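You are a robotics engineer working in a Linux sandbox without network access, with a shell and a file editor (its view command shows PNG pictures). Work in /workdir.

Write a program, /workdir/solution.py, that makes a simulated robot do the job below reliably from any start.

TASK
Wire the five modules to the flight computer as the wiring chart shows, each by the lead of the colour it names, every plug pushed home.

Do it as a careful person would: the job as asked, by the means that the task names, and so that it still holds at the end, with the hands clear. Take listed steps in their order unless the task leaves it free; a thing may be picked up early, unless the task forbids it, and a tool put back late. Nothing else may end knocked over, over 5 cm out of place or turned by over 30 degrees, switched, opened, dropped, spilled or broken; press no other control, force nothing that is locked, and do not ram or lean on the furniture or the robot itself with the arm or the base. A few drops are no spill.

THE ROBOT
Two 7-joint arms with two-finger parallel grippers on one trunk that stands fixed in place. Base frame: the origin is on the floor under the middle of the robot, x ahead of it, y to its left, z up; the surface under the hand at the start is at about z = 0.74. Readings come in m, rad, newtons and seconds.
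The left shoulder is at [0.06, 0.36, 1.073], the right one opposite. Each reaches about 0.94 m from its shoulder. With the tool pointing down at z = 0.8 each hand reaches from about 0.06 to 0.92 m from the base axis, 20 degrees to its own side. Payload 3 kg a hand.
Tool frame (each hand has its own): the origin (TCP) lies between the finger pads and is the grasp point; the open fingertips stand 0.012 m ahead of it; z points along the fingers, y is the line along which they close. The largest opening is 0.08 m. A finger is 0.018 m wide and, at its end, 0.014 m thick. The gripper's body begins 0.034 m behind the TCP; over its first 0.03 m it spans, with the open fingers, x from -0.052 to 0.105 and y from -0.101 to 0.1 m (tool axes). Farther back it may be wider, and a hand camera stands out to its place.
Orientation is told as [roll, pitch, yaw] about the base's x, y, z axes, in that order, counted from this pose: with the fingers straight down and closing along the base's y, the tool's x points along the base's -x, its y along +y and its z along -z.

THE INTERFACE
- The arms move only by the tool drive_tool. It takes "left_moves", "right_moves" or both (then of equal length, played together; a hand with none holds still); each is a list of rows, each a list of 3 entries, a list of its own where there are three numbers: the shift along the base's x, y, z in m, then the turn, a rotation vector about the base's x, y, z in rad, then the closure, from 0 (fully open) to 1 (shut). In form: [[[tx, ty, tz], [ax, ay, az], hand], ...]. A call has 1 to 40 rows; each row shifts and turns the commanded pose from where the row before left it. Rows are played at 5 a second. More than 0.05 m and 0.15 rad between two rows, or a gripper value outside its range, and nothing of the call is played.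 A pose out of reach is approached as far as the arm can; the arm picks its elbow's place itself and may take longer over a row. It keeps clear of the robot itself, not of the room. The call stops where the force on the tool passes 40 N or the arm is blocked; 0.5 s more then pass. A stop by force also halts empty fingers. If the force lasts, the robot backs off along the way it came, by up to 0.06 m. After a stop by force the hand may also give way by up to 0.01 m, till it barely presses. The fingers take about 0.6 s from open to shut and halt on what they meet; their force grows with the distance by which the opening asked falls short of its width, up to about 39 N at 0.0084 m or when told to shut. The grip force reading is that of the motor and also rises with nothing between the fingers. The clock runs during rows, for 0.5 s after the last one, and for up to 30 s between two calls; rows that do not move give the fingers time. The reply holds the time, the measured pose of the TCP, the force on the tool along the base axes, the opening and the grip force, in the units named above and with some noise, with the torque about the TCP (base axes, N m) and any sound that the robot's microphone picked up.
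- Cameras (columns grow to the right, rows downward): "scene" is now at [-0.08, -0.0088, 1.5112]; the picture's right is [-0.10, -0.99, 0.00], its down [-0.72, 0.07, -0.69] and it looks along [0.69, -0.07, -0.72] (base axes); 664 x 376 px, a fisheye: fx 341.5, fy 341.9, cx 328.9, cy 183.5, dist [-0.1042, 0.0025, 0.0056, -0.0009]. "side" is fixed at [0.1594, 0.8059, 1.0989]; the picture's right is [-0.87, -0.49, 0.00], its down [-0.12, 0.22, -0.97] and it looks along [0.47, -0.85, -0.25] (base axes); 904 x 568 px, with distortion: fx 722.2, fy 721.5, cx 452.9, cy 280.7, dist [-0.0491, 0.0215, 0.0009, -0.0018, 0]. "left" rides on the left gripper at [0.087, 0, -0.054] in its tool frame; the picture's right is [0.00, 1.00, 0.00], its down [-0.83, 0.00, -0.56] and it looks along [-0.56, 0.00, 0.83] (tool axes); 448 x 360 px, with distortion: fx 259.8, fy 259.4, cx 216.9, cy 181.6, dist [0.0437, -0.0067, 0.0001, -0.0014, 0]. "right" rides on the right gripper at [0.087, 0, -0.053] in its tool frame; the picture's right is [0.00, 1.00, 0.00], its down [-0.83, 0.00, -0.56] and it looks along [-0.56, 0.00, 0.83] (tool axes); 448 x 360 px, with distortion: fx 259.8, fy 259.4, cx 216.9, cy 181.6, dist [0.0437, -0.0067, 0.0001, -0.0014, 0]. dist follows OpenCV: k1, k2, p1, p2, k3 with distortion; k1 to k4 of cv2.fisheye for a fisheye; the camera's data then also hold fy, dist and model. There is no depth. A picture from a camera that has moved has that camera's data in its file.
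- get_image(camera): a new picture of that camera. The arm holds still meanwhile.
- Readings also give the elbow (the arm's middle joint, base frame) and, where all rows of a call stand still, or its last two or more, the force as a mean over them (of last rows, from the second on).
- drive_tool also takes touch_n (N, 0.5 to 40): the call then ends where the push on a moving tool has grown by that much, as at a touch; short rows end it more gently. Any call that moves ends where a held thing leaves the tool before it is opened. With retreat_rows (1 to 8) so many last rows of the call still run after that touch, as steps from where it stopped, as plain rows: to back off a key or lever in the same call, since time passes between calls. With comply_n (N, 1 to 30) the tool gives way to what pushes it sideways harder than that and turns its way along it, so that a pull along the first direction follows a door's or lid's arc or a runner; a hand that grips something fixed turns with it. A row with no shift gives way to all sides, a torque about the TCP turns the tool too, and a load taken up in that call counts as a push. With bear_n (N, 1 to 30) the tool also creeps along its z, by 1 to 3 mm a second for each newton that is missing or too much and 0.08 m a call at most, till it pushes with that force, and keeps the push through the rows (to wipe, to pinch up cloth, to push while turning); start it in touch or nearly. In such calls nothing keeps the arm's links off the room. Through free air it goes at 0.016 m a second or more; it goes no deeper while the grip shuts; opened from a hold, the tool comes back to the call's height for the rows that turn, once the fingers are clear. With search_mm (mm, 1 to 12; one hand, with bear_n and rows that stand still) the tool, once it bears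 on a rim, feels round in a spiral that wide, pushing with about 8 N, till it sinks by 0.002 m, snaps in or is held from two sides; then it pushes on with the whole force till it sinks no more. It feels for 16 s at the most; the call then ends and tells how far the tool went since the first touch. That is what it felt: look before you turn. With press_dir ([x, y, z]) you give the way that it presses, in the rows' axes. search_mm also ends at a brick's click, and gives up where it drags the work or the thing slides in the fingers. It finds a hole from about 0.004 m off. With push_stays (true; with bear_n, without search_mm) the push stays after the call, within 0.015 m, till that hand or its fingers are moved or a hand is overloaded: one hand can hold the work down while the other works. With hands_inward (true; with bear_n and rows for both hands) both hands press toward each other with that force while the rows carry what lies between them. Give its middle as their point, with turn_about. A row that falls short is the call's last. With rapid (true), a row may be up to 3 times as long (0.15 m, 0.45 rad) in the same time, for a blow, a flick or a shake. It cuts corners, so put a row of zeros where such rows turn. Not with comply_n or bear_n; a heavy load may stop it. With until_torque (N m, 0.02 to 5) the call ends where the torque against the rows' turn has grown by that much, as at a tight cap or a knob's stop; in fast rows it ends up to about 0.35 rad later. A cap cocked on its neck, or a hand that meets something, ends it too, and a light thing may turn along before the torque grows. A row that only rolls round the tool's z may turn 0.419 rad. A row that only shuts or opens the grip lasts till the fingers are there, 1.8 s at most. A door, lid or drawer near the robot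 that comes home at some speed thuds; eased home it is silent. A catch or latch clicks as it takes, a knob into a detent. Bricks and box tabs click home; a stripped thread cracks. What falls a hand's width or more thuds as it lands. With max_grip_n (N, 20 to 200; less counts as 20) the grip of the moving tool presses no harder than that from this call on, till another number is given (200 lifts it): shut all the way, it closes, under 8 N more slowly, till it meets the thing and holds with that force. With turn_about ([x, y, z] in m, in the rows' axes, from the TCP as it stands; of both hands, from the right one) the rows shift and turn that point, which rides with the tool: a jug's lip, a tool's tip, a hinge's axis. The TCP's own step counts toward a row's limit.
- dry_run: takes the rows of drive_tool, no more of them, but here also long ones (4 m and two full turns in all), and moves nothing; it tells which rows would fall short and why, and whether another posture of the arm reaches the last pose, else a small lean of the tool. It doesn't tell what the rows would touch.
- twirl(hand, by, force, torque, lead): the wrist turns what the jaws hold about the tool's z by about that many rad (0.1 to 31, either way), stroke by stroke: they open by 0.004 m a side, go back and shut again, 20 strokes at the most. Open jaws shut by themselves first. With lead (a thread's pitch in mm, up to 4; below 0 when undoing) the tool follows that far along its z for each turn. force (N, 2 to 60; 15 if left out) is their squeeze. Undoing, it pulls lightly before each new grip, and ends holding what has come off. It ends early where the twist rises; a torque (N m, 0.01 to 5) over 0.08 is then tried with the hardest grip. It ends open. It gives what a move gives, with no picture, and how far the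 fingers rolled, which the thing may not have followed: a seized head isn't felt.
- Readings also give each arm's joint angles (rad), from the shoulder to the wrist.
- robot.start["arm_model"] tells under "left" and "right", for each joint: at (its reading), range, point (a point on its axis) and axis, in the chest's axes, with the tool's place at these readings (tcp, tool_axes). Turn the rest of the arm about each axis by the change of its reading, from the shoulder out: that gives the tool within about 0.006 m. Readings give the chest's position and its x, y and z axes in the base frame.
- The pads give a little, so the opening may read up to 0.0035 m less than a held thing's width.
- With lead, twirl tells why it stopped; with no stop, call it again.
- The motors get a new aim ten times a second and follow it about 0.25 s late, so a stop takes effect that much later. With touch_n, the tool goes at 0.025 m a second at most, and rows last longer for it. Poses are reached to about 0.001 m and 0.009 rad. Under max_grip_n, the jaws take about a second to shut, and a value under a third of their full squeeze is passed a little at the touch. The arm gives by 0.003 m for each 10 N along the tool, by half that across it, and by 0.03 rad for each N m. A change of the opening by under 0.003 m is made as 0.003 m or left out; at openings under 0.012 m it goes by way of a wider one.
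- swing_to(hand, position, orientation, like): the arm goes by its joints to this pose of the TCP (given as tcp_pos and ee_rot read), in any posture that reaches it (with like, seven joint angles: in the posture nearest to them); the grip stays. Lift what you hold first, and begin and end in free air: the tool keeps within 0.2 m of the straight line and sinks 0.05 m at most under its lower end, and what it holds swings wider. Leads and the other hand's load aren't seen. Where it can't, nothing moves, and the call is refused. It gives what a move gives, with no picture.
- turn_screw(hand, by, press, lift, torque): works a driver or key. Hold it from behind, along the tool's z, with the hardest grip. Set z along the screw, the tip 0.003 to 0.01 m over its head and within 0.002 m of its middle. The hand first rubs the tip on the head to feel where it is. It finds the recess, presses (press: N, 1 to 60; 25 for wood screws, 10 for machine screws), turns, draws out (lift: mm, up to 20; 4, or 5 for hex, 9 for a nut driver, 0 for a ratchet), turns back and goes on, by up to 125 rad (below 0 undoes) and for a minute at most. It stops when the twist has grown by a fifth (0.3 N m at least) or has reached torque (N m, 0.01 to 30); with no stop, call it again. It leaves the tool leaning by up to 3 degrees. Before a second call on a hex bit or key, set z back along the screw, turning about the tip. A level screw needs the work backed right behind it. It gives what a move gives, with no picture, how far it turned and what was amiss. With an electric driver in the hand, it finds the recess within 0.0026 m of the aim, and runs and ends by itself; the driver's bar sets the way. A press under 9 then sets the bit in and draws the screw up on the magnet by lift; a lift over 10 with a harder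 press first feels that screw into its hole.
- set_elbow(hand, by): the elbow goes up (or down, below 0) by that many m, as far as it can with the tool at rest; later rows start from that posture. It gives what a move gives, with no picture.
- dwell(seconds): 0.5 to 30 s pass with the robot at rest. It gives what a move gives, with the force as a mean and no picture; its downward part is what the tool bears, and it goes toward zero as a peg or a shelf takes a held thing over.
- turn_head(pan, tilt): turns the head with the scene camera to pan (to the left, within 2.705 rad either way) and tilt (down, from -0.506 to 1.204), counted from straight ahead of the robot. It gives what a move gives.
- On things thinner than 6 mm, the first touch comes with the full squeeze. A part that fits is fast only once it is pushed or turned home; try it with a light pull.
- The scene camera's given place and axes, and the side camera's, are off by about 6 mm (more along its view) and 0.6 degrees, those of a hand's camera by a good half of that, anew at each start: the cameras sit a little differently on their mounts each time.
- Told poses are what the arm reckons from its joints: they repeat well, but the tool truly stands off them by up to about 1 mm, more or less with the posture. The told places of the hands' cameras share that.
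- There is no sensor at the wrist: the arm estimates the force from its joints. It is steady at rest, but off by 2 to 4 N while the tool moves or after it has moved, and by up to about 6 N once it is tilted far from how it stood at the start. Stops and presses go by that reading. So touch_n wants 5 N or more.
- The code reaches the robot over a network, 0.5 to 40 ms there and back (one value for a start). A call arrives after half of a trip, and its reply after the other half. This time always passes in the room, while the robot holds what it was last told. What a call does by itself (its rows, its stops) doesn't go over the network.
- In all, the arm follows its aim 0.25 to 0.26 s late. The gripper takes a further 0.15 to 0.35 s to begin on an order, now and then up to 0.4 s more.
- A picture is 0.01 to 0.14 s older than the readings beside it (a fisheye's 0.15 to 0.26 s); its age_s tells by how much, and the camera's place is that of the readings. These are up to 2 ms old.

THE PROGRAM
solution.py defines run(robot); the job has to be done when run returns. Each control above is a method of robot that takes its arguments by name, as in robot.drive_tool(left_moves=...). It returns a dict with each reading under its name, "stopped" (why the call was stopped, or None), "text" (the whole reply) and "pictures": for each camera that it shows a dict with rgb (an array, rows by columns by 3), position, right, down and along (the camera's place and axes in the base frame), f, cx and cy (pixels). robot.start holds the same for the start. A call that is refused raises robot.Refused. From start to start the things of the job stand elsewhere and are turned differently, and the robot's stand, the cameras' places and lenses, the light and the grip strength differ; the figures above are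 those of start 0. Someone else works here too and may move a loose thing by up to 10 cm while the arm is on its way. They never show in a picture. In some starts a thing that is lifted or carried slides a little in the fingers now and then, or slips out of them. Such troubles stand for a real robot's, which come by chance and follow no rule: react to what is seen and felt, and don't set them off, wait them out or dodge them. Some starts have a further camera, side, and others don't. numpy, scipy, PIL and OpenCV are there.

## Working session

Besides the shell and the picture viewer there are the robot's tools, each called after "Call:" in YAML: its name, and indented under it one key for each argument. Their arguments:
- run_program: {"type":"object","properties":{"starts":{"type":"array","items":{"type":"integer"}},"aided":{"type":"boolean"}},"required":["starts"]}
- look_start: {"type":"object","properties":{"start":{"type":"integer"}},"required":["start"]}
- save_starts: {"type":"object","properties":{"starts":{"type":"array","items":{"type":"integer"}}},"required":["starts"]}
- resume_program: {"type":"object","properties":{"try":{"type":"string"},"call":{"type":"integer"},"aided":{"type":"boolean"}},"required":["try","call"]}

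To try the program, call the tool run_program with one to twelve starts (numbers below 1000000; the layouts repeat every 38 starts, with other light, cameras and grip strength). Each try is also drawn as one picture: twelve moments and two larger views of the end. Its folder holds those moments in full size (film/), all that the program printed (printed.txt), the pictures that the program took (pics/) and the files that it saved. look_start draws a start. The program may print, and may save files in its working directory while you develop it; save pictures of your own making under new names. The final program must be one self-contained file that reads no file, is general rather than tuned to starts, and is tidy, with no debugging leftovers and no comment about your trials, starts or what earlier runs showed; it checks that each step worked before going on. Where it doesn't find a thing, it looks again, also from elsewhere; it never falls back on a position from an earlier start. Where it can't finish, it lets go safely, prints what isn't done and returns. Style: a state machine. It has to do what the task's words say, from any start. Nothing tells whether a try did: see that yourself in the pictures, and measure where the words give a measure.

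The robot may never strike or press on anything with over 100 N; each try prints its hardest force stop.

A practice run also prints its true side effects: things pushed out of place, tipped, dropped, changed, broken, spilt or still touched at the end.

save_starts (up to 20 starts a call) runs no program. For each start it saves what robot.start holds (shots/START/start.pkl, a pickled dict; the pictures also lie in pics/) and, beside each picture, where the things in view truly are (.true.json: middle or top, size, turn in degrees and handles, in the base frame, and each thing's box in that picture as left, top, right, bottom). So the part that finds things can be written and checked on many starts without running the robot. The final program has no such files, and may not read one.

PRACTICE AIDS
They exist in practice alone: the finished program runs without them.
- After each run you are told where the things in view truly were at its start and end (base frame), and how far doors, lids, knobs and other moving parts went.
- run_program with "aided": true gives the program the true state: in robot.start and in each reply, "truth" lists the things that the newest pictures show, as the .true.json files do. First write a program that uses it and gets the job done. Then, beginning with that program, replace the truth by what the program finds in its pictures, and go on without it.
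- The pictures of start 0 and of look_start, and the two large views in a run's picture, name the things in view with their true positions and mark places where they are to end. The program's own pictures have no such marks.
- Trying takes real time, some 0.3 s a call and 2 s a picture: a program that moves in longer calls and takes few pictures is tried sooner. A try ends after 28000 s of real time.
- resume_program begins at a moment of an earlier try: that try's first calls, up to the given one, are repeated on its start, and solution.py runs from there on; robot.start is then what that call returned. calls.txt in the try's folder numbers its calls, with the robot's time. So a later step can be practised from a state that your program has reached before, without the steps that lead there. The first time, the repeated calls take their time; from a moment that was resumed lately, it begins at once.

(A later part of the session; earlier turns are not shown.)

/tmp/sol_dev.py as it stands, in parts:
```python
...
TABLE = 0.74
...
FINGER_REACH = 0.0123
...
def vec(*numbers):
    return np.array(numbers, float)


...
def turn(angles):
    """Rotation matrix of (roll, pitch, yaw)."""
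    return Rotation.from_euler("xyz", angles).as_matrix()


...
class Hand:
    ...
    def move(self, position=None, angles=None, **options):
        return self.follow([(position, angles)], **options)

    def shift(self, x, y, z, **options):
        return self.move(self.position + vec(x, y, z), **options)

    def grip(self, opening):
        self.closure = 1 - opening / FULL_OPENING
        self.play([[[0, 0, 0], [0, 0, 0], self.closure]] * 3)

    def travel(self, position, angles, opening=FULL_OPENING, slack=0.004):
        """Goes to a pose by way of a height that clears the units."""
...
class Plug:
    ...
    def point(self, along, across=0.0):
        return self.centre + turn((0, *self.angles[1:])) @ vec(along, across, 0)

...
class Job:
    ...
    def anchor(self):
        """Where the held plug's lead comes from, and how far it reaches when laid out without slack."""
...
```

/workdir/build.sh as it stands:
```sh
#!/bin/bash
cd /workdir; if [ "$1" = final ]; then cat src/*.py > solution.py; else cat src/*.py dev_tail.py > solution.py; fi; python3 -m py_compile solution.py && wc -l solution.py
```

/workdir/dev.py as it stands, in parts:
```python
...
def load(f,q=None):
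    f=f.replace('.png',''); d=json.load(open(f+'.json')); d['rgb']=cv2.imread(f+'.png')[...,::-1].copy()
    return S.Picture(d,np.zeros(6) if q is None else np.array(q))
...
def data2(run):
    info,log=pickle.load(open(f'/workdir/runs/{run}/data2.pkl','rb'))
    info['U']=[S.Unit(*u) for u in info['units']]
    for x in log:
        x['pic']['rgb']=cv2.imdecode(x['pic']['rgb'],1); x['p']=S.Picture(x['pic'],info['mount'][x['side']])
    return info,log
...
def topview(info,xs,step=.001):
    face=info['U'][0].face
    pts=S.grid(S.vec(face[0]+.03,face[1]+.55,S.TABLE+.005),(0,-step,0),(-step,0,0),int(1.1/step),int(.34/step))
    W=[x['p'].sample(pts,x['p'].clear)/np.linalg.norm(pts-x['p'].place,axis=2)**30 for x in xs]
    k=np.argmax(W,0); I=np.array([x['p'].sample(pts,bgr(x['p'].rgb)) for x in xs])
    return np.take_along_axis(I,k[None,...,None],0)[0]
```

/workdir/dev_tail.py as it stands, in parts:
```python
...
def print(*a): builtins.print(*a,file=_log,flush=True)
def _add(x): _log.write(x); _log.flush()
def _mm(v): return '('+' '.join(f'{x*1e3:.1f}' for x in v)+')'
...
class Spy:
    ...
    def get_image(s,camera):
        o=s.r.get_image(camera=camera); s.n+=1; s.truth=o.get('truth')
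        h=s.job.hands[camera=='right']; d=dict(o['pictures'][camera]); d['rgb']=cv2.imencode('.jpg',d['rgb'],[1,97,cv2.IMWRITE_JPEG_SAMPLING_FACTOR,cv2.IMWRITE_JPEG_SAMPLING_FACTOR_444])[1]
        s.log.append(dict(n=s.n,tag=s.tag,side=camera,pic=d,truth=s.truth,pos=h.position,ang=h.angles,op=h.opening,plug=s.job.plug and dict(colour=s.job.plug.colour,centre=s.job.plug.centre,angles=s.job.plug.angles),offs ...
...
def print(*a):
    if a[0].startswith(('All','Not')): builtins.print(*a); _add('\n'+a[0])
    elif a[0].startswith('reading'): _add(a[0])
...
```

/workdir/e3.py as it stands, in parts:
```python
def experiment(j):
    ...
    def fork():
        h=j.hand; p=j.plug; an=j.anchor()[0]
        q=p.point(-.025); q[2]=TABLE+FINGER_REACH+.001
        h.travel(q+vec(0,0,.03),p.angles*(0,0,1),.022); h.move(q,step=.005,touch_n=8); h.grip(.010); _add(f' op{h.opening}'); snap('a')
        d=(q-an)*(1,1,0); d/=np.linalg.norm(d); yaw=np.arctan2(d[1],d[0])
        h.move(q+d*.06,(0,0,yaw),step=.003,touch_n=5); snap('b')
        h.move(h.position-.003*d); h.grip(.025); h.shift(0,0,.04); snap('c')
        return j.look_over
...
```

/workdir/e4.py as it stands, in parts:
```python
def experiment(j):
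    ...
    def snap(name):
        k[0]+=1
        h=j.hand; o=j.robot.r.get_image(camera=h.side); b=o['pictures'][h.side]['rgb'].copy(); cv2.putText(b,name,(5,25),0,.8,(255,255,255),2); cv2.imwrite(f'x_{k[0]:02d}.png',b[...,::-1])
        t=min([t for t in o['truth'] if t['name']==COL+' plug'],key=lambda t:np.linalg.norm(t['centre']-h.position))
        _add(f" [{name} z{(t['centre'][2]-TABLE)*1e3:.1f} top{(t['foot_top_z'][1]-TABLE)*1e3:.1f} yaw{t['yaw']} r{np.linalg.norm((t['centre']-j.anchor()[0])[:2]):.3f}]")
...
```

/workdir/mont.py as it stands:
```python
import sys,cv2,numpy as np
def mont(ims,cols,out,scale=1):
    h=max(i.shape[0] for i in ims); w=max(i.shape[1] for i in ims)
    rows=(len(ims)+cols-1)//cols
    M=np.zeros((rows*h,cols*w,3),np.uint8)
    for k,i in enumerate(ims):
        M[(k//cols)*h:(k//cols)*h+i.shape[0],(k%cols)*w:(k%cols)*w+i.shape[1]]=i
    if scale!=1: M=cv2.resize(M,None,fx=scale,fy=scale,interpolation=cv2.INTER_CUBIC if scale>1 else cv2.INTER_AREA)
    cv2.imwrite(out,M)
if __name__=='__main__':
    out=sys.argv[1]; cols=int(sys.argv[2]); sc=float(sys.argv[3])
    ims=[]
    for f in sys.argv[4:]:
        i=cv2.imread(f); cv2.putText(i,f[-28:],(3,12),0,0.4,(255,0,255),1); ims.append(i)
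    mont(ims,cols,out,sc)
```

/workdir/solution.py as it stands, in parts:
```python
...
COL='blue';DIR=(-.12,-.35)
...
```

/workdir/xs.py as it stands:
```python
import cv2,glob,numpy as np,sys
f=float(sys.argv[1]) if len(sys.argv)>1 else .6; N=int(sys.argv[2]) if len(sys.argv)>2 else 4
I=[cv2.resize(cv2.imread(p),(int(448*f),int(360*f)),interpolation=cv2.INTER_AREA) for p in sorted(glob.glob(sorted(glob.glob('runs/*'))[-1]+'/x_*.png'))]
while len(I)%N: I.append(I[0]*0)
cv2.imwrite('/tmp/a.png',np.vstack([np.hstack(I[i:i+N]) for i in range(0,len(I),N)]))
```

View /tmp/a.png

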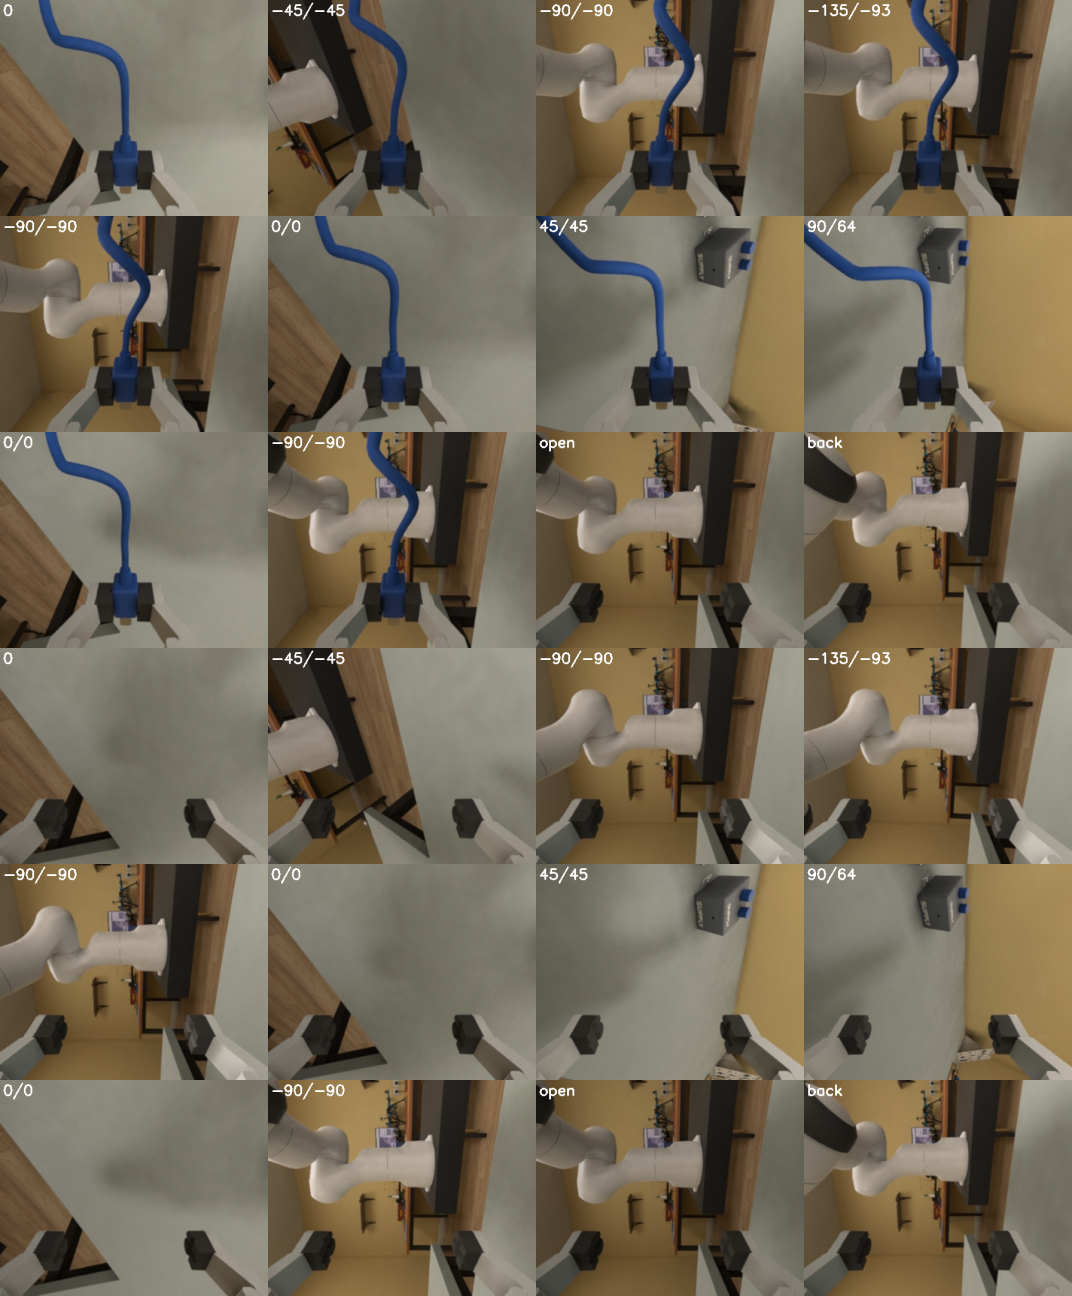

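```bash
cd /workdir && ls runs/032_start12/ runs/032_start12/film | head -40
python3 - <<'E'
import pickle
info,log=pickle.load(open('/workdir/runs/032_start12/data2.pkl','rb'))
for t in log[-1]['truth']:
    if t['name'].startswith('blue'): print(t)
E
```

```text
runs/032_start12/:
calls.txt
data2.pkl
film
film.png
log.txt
pics
printed.txt
solution.py
x_01.png
x_02.png
x_03.png
x_04.png
x_05.png
x_06.png
x_07.png
x_08.png
x_09.png
x_10.png
x_11.png
x_12.png
x_13.png
x_14.png
x_15.png
x_16.png
x_17.png
x_18.png
x_19.png
x_20.png
x_21.png
x_22.png
x_23.png
x_24.png

runs/032_start12/film:
00_920s.png
01_920s.png
02_969s.png
03_969s.png
04_969s.png
{'name': 'blue lead', 'centre': [0.479, -0.127, 0.737], 'corners': [[0.366, -0.211, 0.702], [0.375, -0.225, 0.686], [0.649, -0.015, 0.773], [0.644, -0.014, 0.773]], 'top_z': 0.773}
{'name': 'blue plug', 'centre': [0.672, -0.015, 0.774], 'size': [0.016, 0.015, 0.051], 'yaw': -90.0, 'tilt': 91, 'foot_top_z': [0.766, 0.782]}
{'name': 'blue plug', 'centre': [0.379, -0.204, 0.619], 'size': [0.016, 0.015, 0.051], 'yaw': 179.0, 'tilt': 17, 'foot_top_z': [0.592, 0.646]}
```

```bash
cd /workdir && python3 - <<'E'
import pickle,numpy as np
for run in ('026_start12','031_start12'):
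  info,log=pickle.load(open(f'/workdir/runs/{run}/data2.pkl','rb'))
  seen=set()
  for x in log:
    for t in x['truth'] or []:
        if t['name'].endswith('lead') and (t['name'] not in seen or t['name']=='blue lead' and run[:3]=='031'):
            ps=[p for p in x['truth'] if p['name']==t['name'].replace('lead','plug')]
            if not ps: continue
            seen.add(t['name'])
            print(x['n'],t['name'],[(round(p['centre'][1],2),sorted(round(1e3*np.linalg.norm(np.array(c)-p['centre'])) for c in t['corners'])[:2]) for p in ps],len(t['corners']))
E
ls runs/032_start12/film
```

```text
3 white lead [(0.26, [23, 23]), (-0.21, [22, 22])] 4
3 green lead [(0.3, [21, 21]), (-0.18, [22, 22])] 4
3 yellow lead [(0.17, [21, 21]), (-0.31, [21, 21])] 4
3 blue lead [(0.07, [24, 24]), (-0.42, [23, 23])] 4
3 red lead [(0.05, [21, 21]), (-0.43, [22, 22])] 4
3 white lead [(0.28, [21, 44]), (0.03, [65, 65])] 4
3 green lead [(0.31, [22, 27]), (-0.06, [21, 79])] 4
3 yellow lead [(0.07, [21, 141]), (-0.2, [21, 122])] 4
3 blue lead [(-0.01, [23, 60]), (-0.38, [24, 24])] 4
3 red lead [(-0.1, [22, 150]), (-0.17, [22, 171])] 4
4 blue lead [(-0.01, [23, 60]), (-0.38, [24, 24])] 4
6 blue lead [(-0.01, [23, 60]), (-0.38, [24, 24])] 4
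9 blue lead [(-0.01, [23, 60]), (-0.38, [24, 24])] 4
11 blue lead [(-0.01, [23, 60]), (-0.38, [24, 24])] 4
13 blue lead [(-0.01, [23, 60]), (-0.38, [24, 24])] 4
29 blue lead [(-0.01, [23, 42]), (-0.4, [23, 23])] 4
30 blue lead [(-0.01, [23, 42]), (-0.4, [23, 23])] 4
32 blue lead [(-0.01, [23, 42]), (-0.4, [23, 23])] 4
34 blue lead [(-0.01, [23, 42]), (-0.4, [23, 23])] 4
36 blue lead [(-0.01, [23, 42]), (-0.4, [23, 23])] 4
38 blue lead [(-0.01, [23, 42]), (-0.4, [23, 23])] 4
49 blue lead [(-0.0, [24, 24]), (-0.42, [23, 23])] 4
50 blue lead [(-0.0, [24, 24]), (-0.42, [23, 23])] 4
52 blue lead [(-0.0, [24, 24]), (-0.42, [23, 23])] 4
54 blue lead [(-0.0, [24, 24]), (-0.42, [23, 23])] 4
56 blue lead [(-0.0, [24, 24]), (-0.42, [23, 23])] 4
58 blue lead [(-0.0, [24, 24]), (-0.42, [23, 23])] 4
00_920s.png
01_920s.png
02_969s.png
03_969s.png
04_969s.png
05_969s.png
06_1023s.png
07_1023s.png
08_1023s.png
09_1023s.png
10_1037s.png
11_1037s.png
```

```bash
cd /workdir && python3 - <<'E'
import cv2
a=cv2.imread('runs/032_start12/film.png'); print(a.shape)
h=a.shape[0]; b=a[int(h*.58):]; cv2.imwrite('/tmp/a.png',cv2.resize(b,None,fx=.8,fy=.8,interpolation=cv2.INTER_AREA))
E
```

```text
(1000, 1280, 3)
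```

View /tmp/a.png

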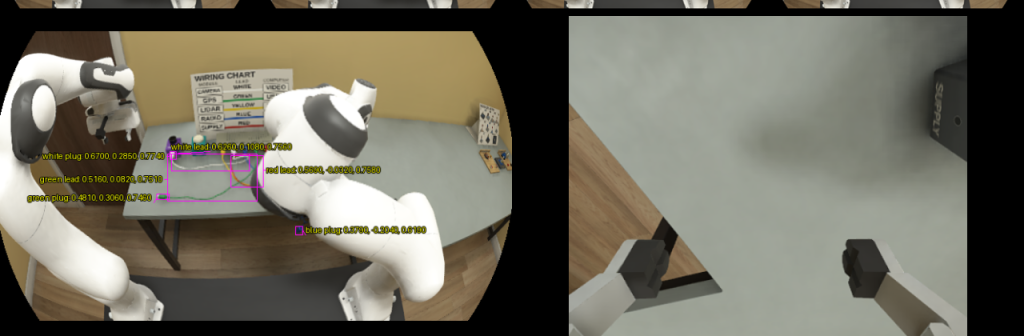

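```bash
cd /workdir && cat > e5.py <<'E'
def experiment(j):
    global MOST_ERRANDS
    MOST_ERRANDS=2; j.check_all=lambda:None
    j.choose=lambda es:(next(e for e in es if e[0].colour==COL),False)
    st=[0]; k=[0]
    def snap(name,h):
        k[0]+=1
        o=j.robot.r.get_image(camera=h.side); b=o['pictures'][h.side]['rgb'].copy(); cv2.putText(b,name,(5,25),0,.8,(255,255,255),2); cv2.imwrite(f'x_{k[0]:02d}.png',b[...,::-1])
        T=[t for t in o['truth'] if t['name']==COL+' plug']
        if T:
            t=min(T,key=lambda t:np.linalg.norm(t['centre']-j.hand.position))
            _add(f" [{name} {_mm(t['centre'])} top{(t['foot_top_z'][1]-TABLE)*1e3:.1f} yaw{t['yaw']} t{t['tilt']}]")
    def dangle():
        h=j.hand; o=j.hands[0]; p=j.plug; P=j.table.points; L=j.table.layers[COL]
        def at(r):
            w=L*(abs(np.linalg.norm(P-p.centre,axis=2)-r)<.004)*(P[...,0]<j.face-.02); w=w*(w>.6*w.max()); return np.tensordot(w,P,2)/w.sum()
        a,b=at(.14),at(.16); q=(a+b)/2; d=a-b; yaw=np.arctan2(d[1],d[0]); _add(_mm(q)+f' {yaw:.2f}')
        q[2]=TABLE+FINGER_REACH+.001
        h.travel(q+vec(0,0,.03),(0,0,yaw),.03); h.move(q,step=.005,touch_n=8); snap('down',h); h.grip(0); _add(f' op{h.opening}')
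        o.travel(vec(q[0]-.03,q[1]+.22,.88),(0,-.8,-1.57),slack=.1); snap('0',o)
        for z in (.06,.12,.17):
            h.move(np.r_[q[:2],TABLE+z],step=.005,touch_n=7); snap(str(z),o)
        j.robot.dwell(seconds=20); snap('20s',o); snap('own',h)
        h.move(q+vec(0,0,.003),step=.005,touch_n=7); snap('laid',o); h.grip(.03); h.shift(0,0,.05)
        return j.look_over
    def dec():
        st[0]+=1
        return dangle if st[0]==1 else None
    j.decide=dec
E
python3 exp.py 026_start12 496 "COL='blue'
$(cat e5.py)"
```

```text
(no output)
```

Call:
resume_program:
  try: "026_start12"
  call: 496
  aided: true

```text
start 12: the program ran to its end; ended at 1023 s after 46 calls; force stops 0; side effects: none; picture: runs/033_start12/film.png
truly, at the start (base frame, m): white lead middle [0.607, 0.022, 0.743]; white plug middle [0.654, 0.259, 0.746], turned -11.0 degrees; white plug middle [0.561, -0.214, 0.746], turned 169.0 degrees; green lead middle [0.467, 0.058, 0.743]; green plug middle [0.482, 0.297, 0.746], turned -4.0 degrees; green plug middle [0.451, -0.183, 0.746], turned 176.0 degrees; yellow lead middle [0.531, -0.068, 0.743]; yellow plug middle [0.504, 0.171, 0.746], turned 7.0 degrees; yellow plug middle [0.558, -0.306, 0.746], turned -173.0 degrees; blue lead middle [0.644, -0.174, 0.743]; blue plug middle [0.64, 0.069, 0.747], turned 1.0 degrees; blue plug middle [0.647, -0.416, 0.747], turned -179.0 degrees; red lead middle [0.469, -0.193, 0.743]; red plug middle [0.498, 0.046, 0.746], turned -7.0 degrees; red plug middle [0.439, -0.432, 0.746], turned 173.0 degrees; wiring chart middle [0.851, -0.018, 0.885], turned -89.0 degrees
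truly, at the end (base frame, m): white lead middle [0.627, 0.108, 0.756]; white plug middle [0.67, 0.285, 0.774], turned -90.0 degrees; white plug middle [0.67, 0.029, 0.775], turned -90.0 degrees; green lead middle [0.523, 0.078, 0.751]; green plug middle [0.481, 0.303, 0.746], turned 4.0 degrees; green plug middle [0.67, -0.059, 0.774], turned -90.0 degrees; yellow lead middle [0.563, -0.068, 0.756]; yellow plug middle [0.67, 0.073, 0.774], turned -90.0 degrees; yellow plug middle [0.67, -0.205, 0.774], turned -90.0 degrees; blue lead middle [0.587, -0.16, 0.767]; blue plug middle [0.672, -0.015, 0.774], turned -89.0 degrees; blue plug middle [0.583, -0.28, 0.747], turned -66.0 degrees; red lead middle [0.57, -0.031, 0.758]; red plug middle [0.671, -0.102, 0.774], turned -92.0 degrees; red plug middle [0.469, -0.165, 0.746], turned 167.0 degrees; wiring chart middle [0.851, -0.018, 0.885], turned -89.0 degrees
Not done: the red lead is not plugged into its module; the blue lead is not plugged into its module; the green lead is not plugged into its module
t 1023 {'look_over': 2}

c0 blue M D141 y-364 r(-88 2 -117)(532.9 -228.5 749.0) -1.53 [down (543.0 -381.0 748.0) top16.0 yaw116.0 t90] op0.0029 [0 (543.0 -380.0 748.0) top16.0 yaw101.0 t90] [0.06 (540.0 -372.0 752.0) top26.0 yaw-90.0 t77] [0.12 (534.0 -333.0 761.0) top47.0 yaw-93.0 t46] [0.17 (537.0 -285.0 773.0) top60.0 yaw-118.0 t21] [20s (536.0 -273.0 765.0) top52.0 yaw-116.0 t22] [own (536.0 -273.0 765.0) top52.0 yaw-116.0 t22] [laid (528.0 -274.0 747.0) top15.0 yaw-112.0 t90] ~
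c23 blue M D99 y-263 r(2 0 -154)
Not done: the red lead is not plugged into its module; the blue lead is not plugged into its module; the green lead is not plugged into its module
```

```bash
cd /workdir && python3 xs.py .7 4
```

```text
(no output)
```

View /tmp/a.png

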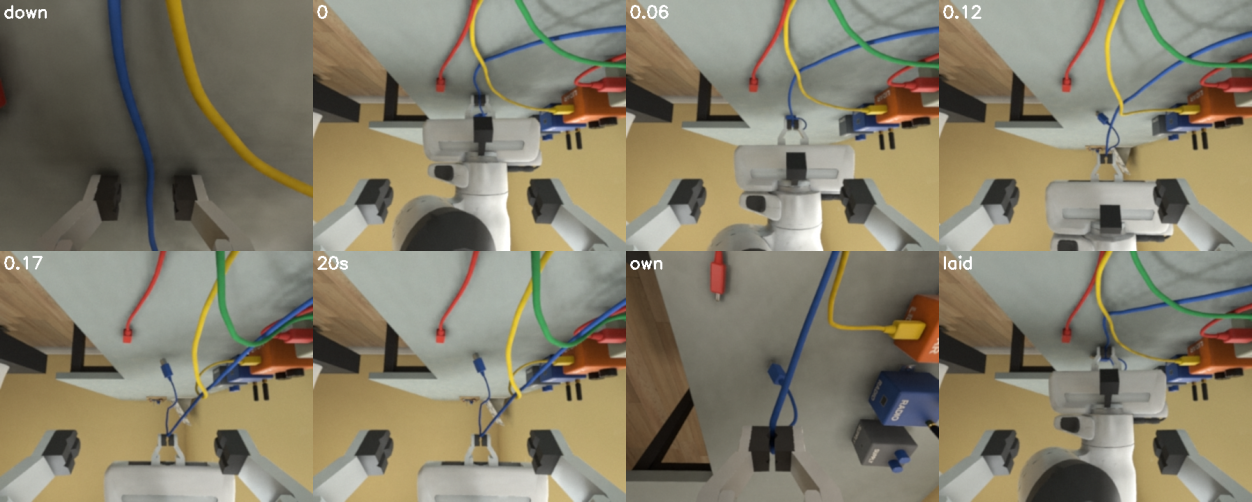

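```bash
cd /workdir
cat > e6.py <<'E'
def experiment(j):
    global MOST_ERRANDS
    MOST_ERRANDS=3; j.check_all=lambda:None
    j.choose=lambda es:(next(e for e in es if e[0].colour==COL),False)
    st=[0]; k=[0]; de=j.decide
    def snap(name,h):
        k[0]+=1
        o=j.robot.r.get_image(camera=h.side); b=o['pictures'][h.side]['rgb'].copy(); cv2.putText(b,name,(5,25),0,.8,(255,255,255),2); cv2.imwrite(f'x_{k[0]:02d}.png',b[...,::-1])
        T=[t for t in o['truth'] if t['name']==COL+' plug']
        if T:
            t=min(T,key=lambda t:np.linalg.norm(t['centre']-j.hand.position))
            _add(f" [{name} top{(t['foot_top_z'][1]-TABLE)*1e3:.1f} t{t['tilt']} r{np.linalg.norm((t['centre']-j.anchor()[0])[:2]):.3f} d{np.linalg.norm((t['centre']-h.position)[:2]):.3f}]")
    def comb():
        h=j.hand; p=j.plug; P=j.table.points; L=j.table.layers[COL]; an=j.anchor()[0]
        def at(r):
            w=L*(abs(np.linalg.norm(P-p.centre,axis=2)-r)<.004)*(P[...,0]<j.face-.02); w=w*(w>.6*w.max()); return np.tensordot(w,P,2)/w.sum()
        a,b=at(.11),at(.13); q=(a+b)/2; d=a-b; yaw=np.arctan2(d[1],d[0]); _add(_mm(q)+f' {yaw:.2f}')
        q[2]=TABLE+FINGER_REACH+.001
        h.travel(q+vec(0,0,.03),(0,0,yaw),.03); h.move(q,step=.005,touch_n=8); h.grip(GAP); _add(f' op{h.opening}'); snap('shut',h)
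        d=(p.centre-an)*(1,1,0); d/=np.linalg.norm(d); yaw=np.arctan2(d[1],d[0]); e=an+d*.46; e[2]=q[2]
        for s in (.25,.5,.75,1):
            ok=h.move(q+s*(e-q),(0,0,yaw),step=.004,touch_n=5); snap(str(s),h)
            if not ok: break
        h.move(h.position-.008*d); h.grip(.03); snap('open',h); h.shift(0,0,.05); snap('up',h)
        return j.look_over
    def dec():
        st[0]+=1
        return de if st[0]==1 else comb if st[0]==2 else None
    j.decide=dec; j.roll_off=j.set_down
E
python3 exp.py 026_start12 496 "COL='blue';GAP=.006
$(cat e6.py)"
```

```text
(no output)
```

Call:
resume_program:
  try: "026_start12"
  call: 496
  aided: true

```text
start 12: the program ran to its end; ended at 1033 s after 64 calls; force stops 0; side effects: none; picture: runs/034_start12/film.png
truly, at the start (base frame, m): white lead middle [0.607, 0.022, 0.743]; white plug middle [0.654, 0.259, 0.746], turned -11.0 degrees; white plug middle [0.561, -0.214, 0.746], turned 169.0 degrees; green lead middle [0.467, 0.058, 0.743]; green plug middle [0.482, 0.297, 0.746], turned -4.0 degrees; green plug middle [0.451, -0.183, 0.746], turned 176.0 degrees; yellow lead middle [0.531, -0.068, 0.743]; yellow plug middle [0.504, 0.171, 0.746], turned 7.0 degrees; yellow plug middle [0.558, -0.306, 0.746], turned -173.0 degrees; blue lead middle [0.644, -0.174, 0.743]; blue plug middle [0.64, 0.069, 0.747], turned 1.0 degrees; blue plug middle [0.647, -0.416, 0.747], turned -179.0 degrees; red lead middle [0.469, -0.193, 0.743]; red plug middle [0.498, 0.046, 0.746], turned -7.0 degrees; red plug middle [0.439, -0.432, 0.746], turned 173.0 degrees; wiring chart middle [0.851, -0.018, 0.885], turned -89.0 degrees
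truly, at the end (base frame, m): white lead middle [0.631, 0.107, 0.756]; white plug middle [0.67, 0.285, 0.774], turned -90.0 degrees; white plug middle [0.67, 0.029, 0.775], turned -90.0 degrees; green lead middle [0.519, 0.079, 0.75]; green plug middle [0.481, 0.305, 0.746], turned -6.0 degrees; green plug middle [0.67, -0.059, 0.775], turned -90.0 degrees; yellow lead middle [0.564, -0.07, 0.755]; yellow plug middle [0.67, 0.073, 0.774], turned -90.0 degrees; yellow plug middle [0.67, -0.205, 0.774], turned -90.0 degrees; blue lead middle [0.576, -0.208, 0.751]; blue plug middle [0.671, -0.016, 0.774], turned -85.0 degrees; blue plug middle [0.529, -0.433, 0.751], turned 139.0 degrees; red lead middle [0.57, -0.033, 0.758]; red plug middle [0.671, -0.102, 0.774], turned -92.0 degrees; red plug middle [0.469, -0.167, 0.746], turned 169.0 degrees
Not done: the red lead is not plugged into its module; the blue lead is not plugged into its module; the green lead is not plugged into its module
t 1033 {'look_over': 3, 'put_down': 1}

c0 blue M D141 y-364 r(-88 1 -117) | gD op-1.8 | PUT_DOWN ~
c21 blue M D141 y-364 r(-87 1 -120)(539.1 -257.5 749.0) -1.41 op0.0058 [shut top16.0 t90 r0.374 d0.121] [0.25 top16.0 t90 r0.409 d0.102] [0.5 top19.0 t88 r0.418 d0.068] [0.75 top23.0 t77 r0.448 d0.041] <Tz13.5> [1 top23.0 t88 r0.464 d0.034] [open top23.0 t82 r0.459 d0.038] [up top73.0 t89 r0.458 d0.036] < thudz265.2> ~
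c44 blue M D154 y-416 r(26 0 -131) top7
Not done: the red lead is not plugged into its module; the blue lead is not plugged into its module; the green lead is not plugged into its module
```

```bash
cd /workdir && python3 xs.py .6 4
```

```text
(no output)
```

View /tmp/a.png

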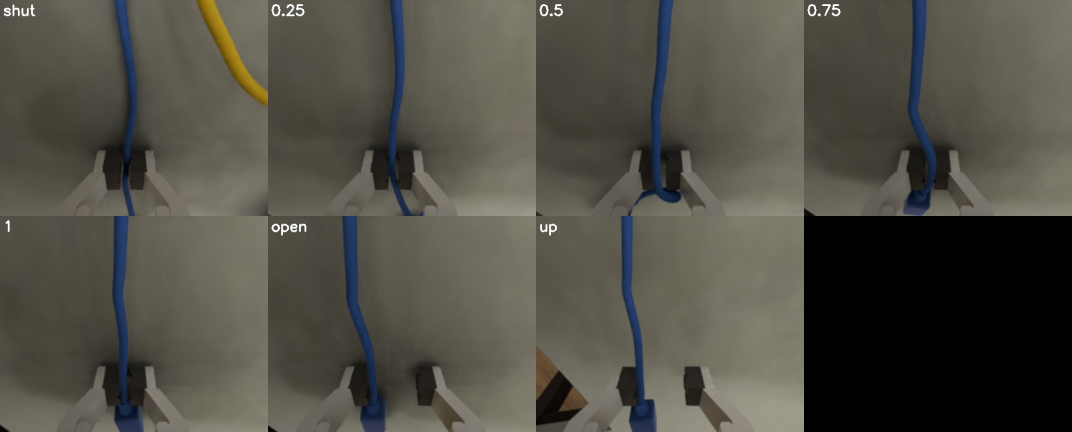

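```bash
cd /workdir
cat > e7.py <<'E'
def experiment(j):
    global MOST_ERRANDS
    MOST_ERRANDS=len(V)+1; j.check_all=lambda:None
    j.choose=lambda es:(next(e for e in es if e[0].colour==COL),False)
    st=[0]; k=[0]; de=j.decide
    def snap(name,h):
        k[0]+=1
        o=j.robot.r.get_image(camera=h.side); b=o['pictures'][h.side]['rgb'].copy(); cv2.putText(b,name,(5,25),0,.8,(255,255,255),2); cv2.imwrite(f'x_{k[0]:02d}.png',b[...,::-1])
        T=[t for t in o['truth'] if t['name']==COL+' plug']
        if T:
            t=min(T,key=lambda t:np.linalg.norm(t['centre']-j.hand.position))
            _add(f" [{name} top{(t['foot_top_z'][1]-TABLE)*1e3:.0f} t{t['tilt']}]")
    def roll():
        h=j.hand; p=j.plug; s=V.pop(0); A=vec(0,0,p.heading); left=turn(A)[:,1]
        q=p.point(-.04)-left*s/4; q[2]=TABLE+FINGER_REACH+.012
        h.travel(q+vec(0,0,.02),A,0.); h.move(q-vec(0,0,.012),step=.002,touch_n=6); snap('press',h)
        b=h.position-vec(0,0,.0005)
        for f in (1/3,2/3,1):
            h.move(b+left*s*f,step=.003,touch_n=25); snap(f'{s*f*1e3:.0f}',h)
        h.shift(0,0,.04)
        return j.look_over
    j.decide=lambda: roll if V else None
E
python3 exp.py 026_start12 496 "COL='blue';V=[.012,.021,-.021,.03]
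$(cat e7.py)"
```

```text
(no output)
```

Call:
resume_program:
  try: "026_start12"
  call: 496
  aided: true

```text
start 12: the program ran to its end; ended at 1086 s after 104 calls; force stops 0; side effects: none; picture: runs/035_start12/film.png
truly, at the start (base frame, m): white lead middle [0.607, 0.022, 0.743]; white plug middle [0.654, 0.259, 0.746], turned -11.0 degrees; white plug middle [0.561, -0.214, 0.746], turned 169.0 degrees; green lead middle [0.467, 0.058, 0.743]; green plug middle [0.482, 0.297, 0.746], turned -4.0 degrees; green plug middle [0.451, -0.183, 0.746], turned 176.0 degrees; yellow lead middle [0.531, -0.068, 0.743]; yellow plug middle [0.504, 0.171, 0.746], turned 7.0 degrees; yellow plug middle [0.558, -0.306, 0.746], turned -173.0 degrees; blue lead middle [0.644, -0.174, 0.743]; blue plug middle [0.64, 0.069, 0.747], turned 1.0 degrees; blue plug middle [0.647, -0.416, 0.747], turned -179.0 degrees; red lead middle [0.469, -0.193, 0.743]; red plug middle [0.498, 0.046, 0.746], turned -7.0 degrees; red plug middle [0.439, -0.432, 0.746], turned 173.0 degrees; wiring chart middle [0.851, -0.018, 0.885], turned -89.0 degrees
truly, at the end (base frame, m): white lead middle [0.626, 0.108, 0.756]; white plug middle [0.67, 0.285, 0.774], turned -90.0 degrees; white plug middle [0.67, 0.029, 0.775], turned -90.0 degrees; green lead middle [0.516, 0.082, 0.751]; green plug middle [0.481, 0.306, 0.746], turned -10.0 degrees; green plug middle [0.67, -0.059, 0.774], turned -90.0 degrees; yellow lead middle [0.564, -0.068, 0.754]; yellow plug middle [0.67, 0.073, 0.774], turned -90.0 degrees; yellow plug middle [0.67, -0.205, 0.775], turned -90.0 degrees; blue lead middle [0.587, -0.192, 0.752]; blue plug middle [0.672, -0.015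, 0.774], turned -90.0 degrees; blue plug middle [0.567, -0.399, 0.748], turned 91.0 degrees; red lead middle [0.569, -0.032, 0.758]; red plug middle [0.671, -0.102, 0.774], turned -92.0 degrees; red plug middle [0.469, -0.168, 0.746], turned 170.0 degrees
Not done: the red lead is not plugged into its module; the blue lead is not plugged into its module; the green lead is not plugged into its module
t 1086 {'look_over': 5}

c0 blue M D141 y-364 r(-88 2 -117) <Tz16.7> [press top25 t103] [4 top26 t104] [8 top26 t104] [12 top25 t104] ~
c19 blue M D133 y-371 r(-86 0 -122) <Tz16.8> [press top27 t106] [7 top27 t107] [14 top28 t108] [21 top28 t108]
c38 blue M D119 y-379 r(-88 1 -127) <Tz16.6> [press top26 t106] [-7 top27 t107] [-14 top27 t107] [-21 top28 t107] ~
c56 blue M D138 y-367 r(-89 -0 -129) <Tz16.8> [press top27 t106] [10 top28 t108] [20 top28 t108] [30 top28 t108] ~
c75 blue M D116 y-382 r(-88 0 -133)
Not done: the red lead is not plugged into its module; the blue lead is not plugged into its module; the green lead is not plugged into its module
```

```bash
cd /workdir && python3 xs.py .5 4
```

```text
(no output)
```

View /tmp/a.png

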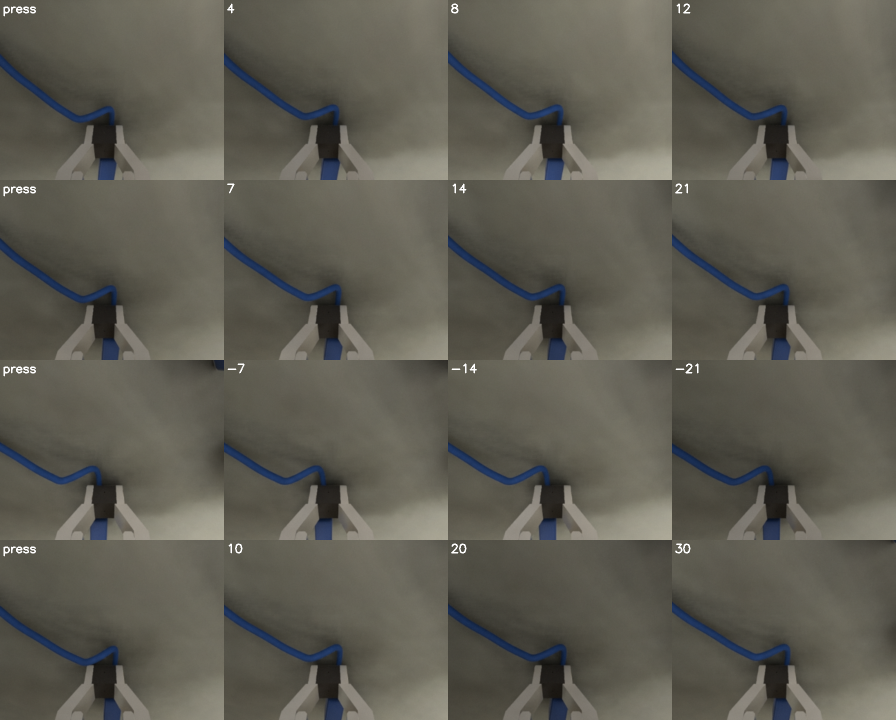

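```bash
cd /workdir
cat > hist.py <<'E'
import sys
from dev import *
run=sys.argv[1]; lo,hi=int(sys.argv[2]),int(sys.argv[3]); y0,y1=(int(sys.argv[4]),int(sys.argv[5])) if len(sys.argv)>4 else (550,-550)
f=float(sys.argv[6]) if len(sys.argv)>6 else .6
info,log=data2(run); L=[x for x in log if x['tag']=='look_over']; I=[]
for i in range(0,len(L)-2,3):
    if lo<=L[i]['n']<=hi:
        t=topview(info,L[i:i+3])[:,550-y0:550-y1].copy(); t=cv2.resize(t,None,fx=f,fy=f,interpolation=cv2.INTER_AREA); cv2.putText(t,str(L[i]['n']),(3,t.shape[0]-6),0,.5,(0,0,0),2); I.append(t)
N=max(1,1350//I[0].shape[1])
while len(I)%N: I.append(I[0]*0)
cv2.imwrite('/tmp/a.png',np.vstack([np.hstack(I[i:i+N]) for i in range(0,len(I),N)]))
E
python3 hist.py 026_start12 80 480 120 -480 .7
```

```text
(no output)
```

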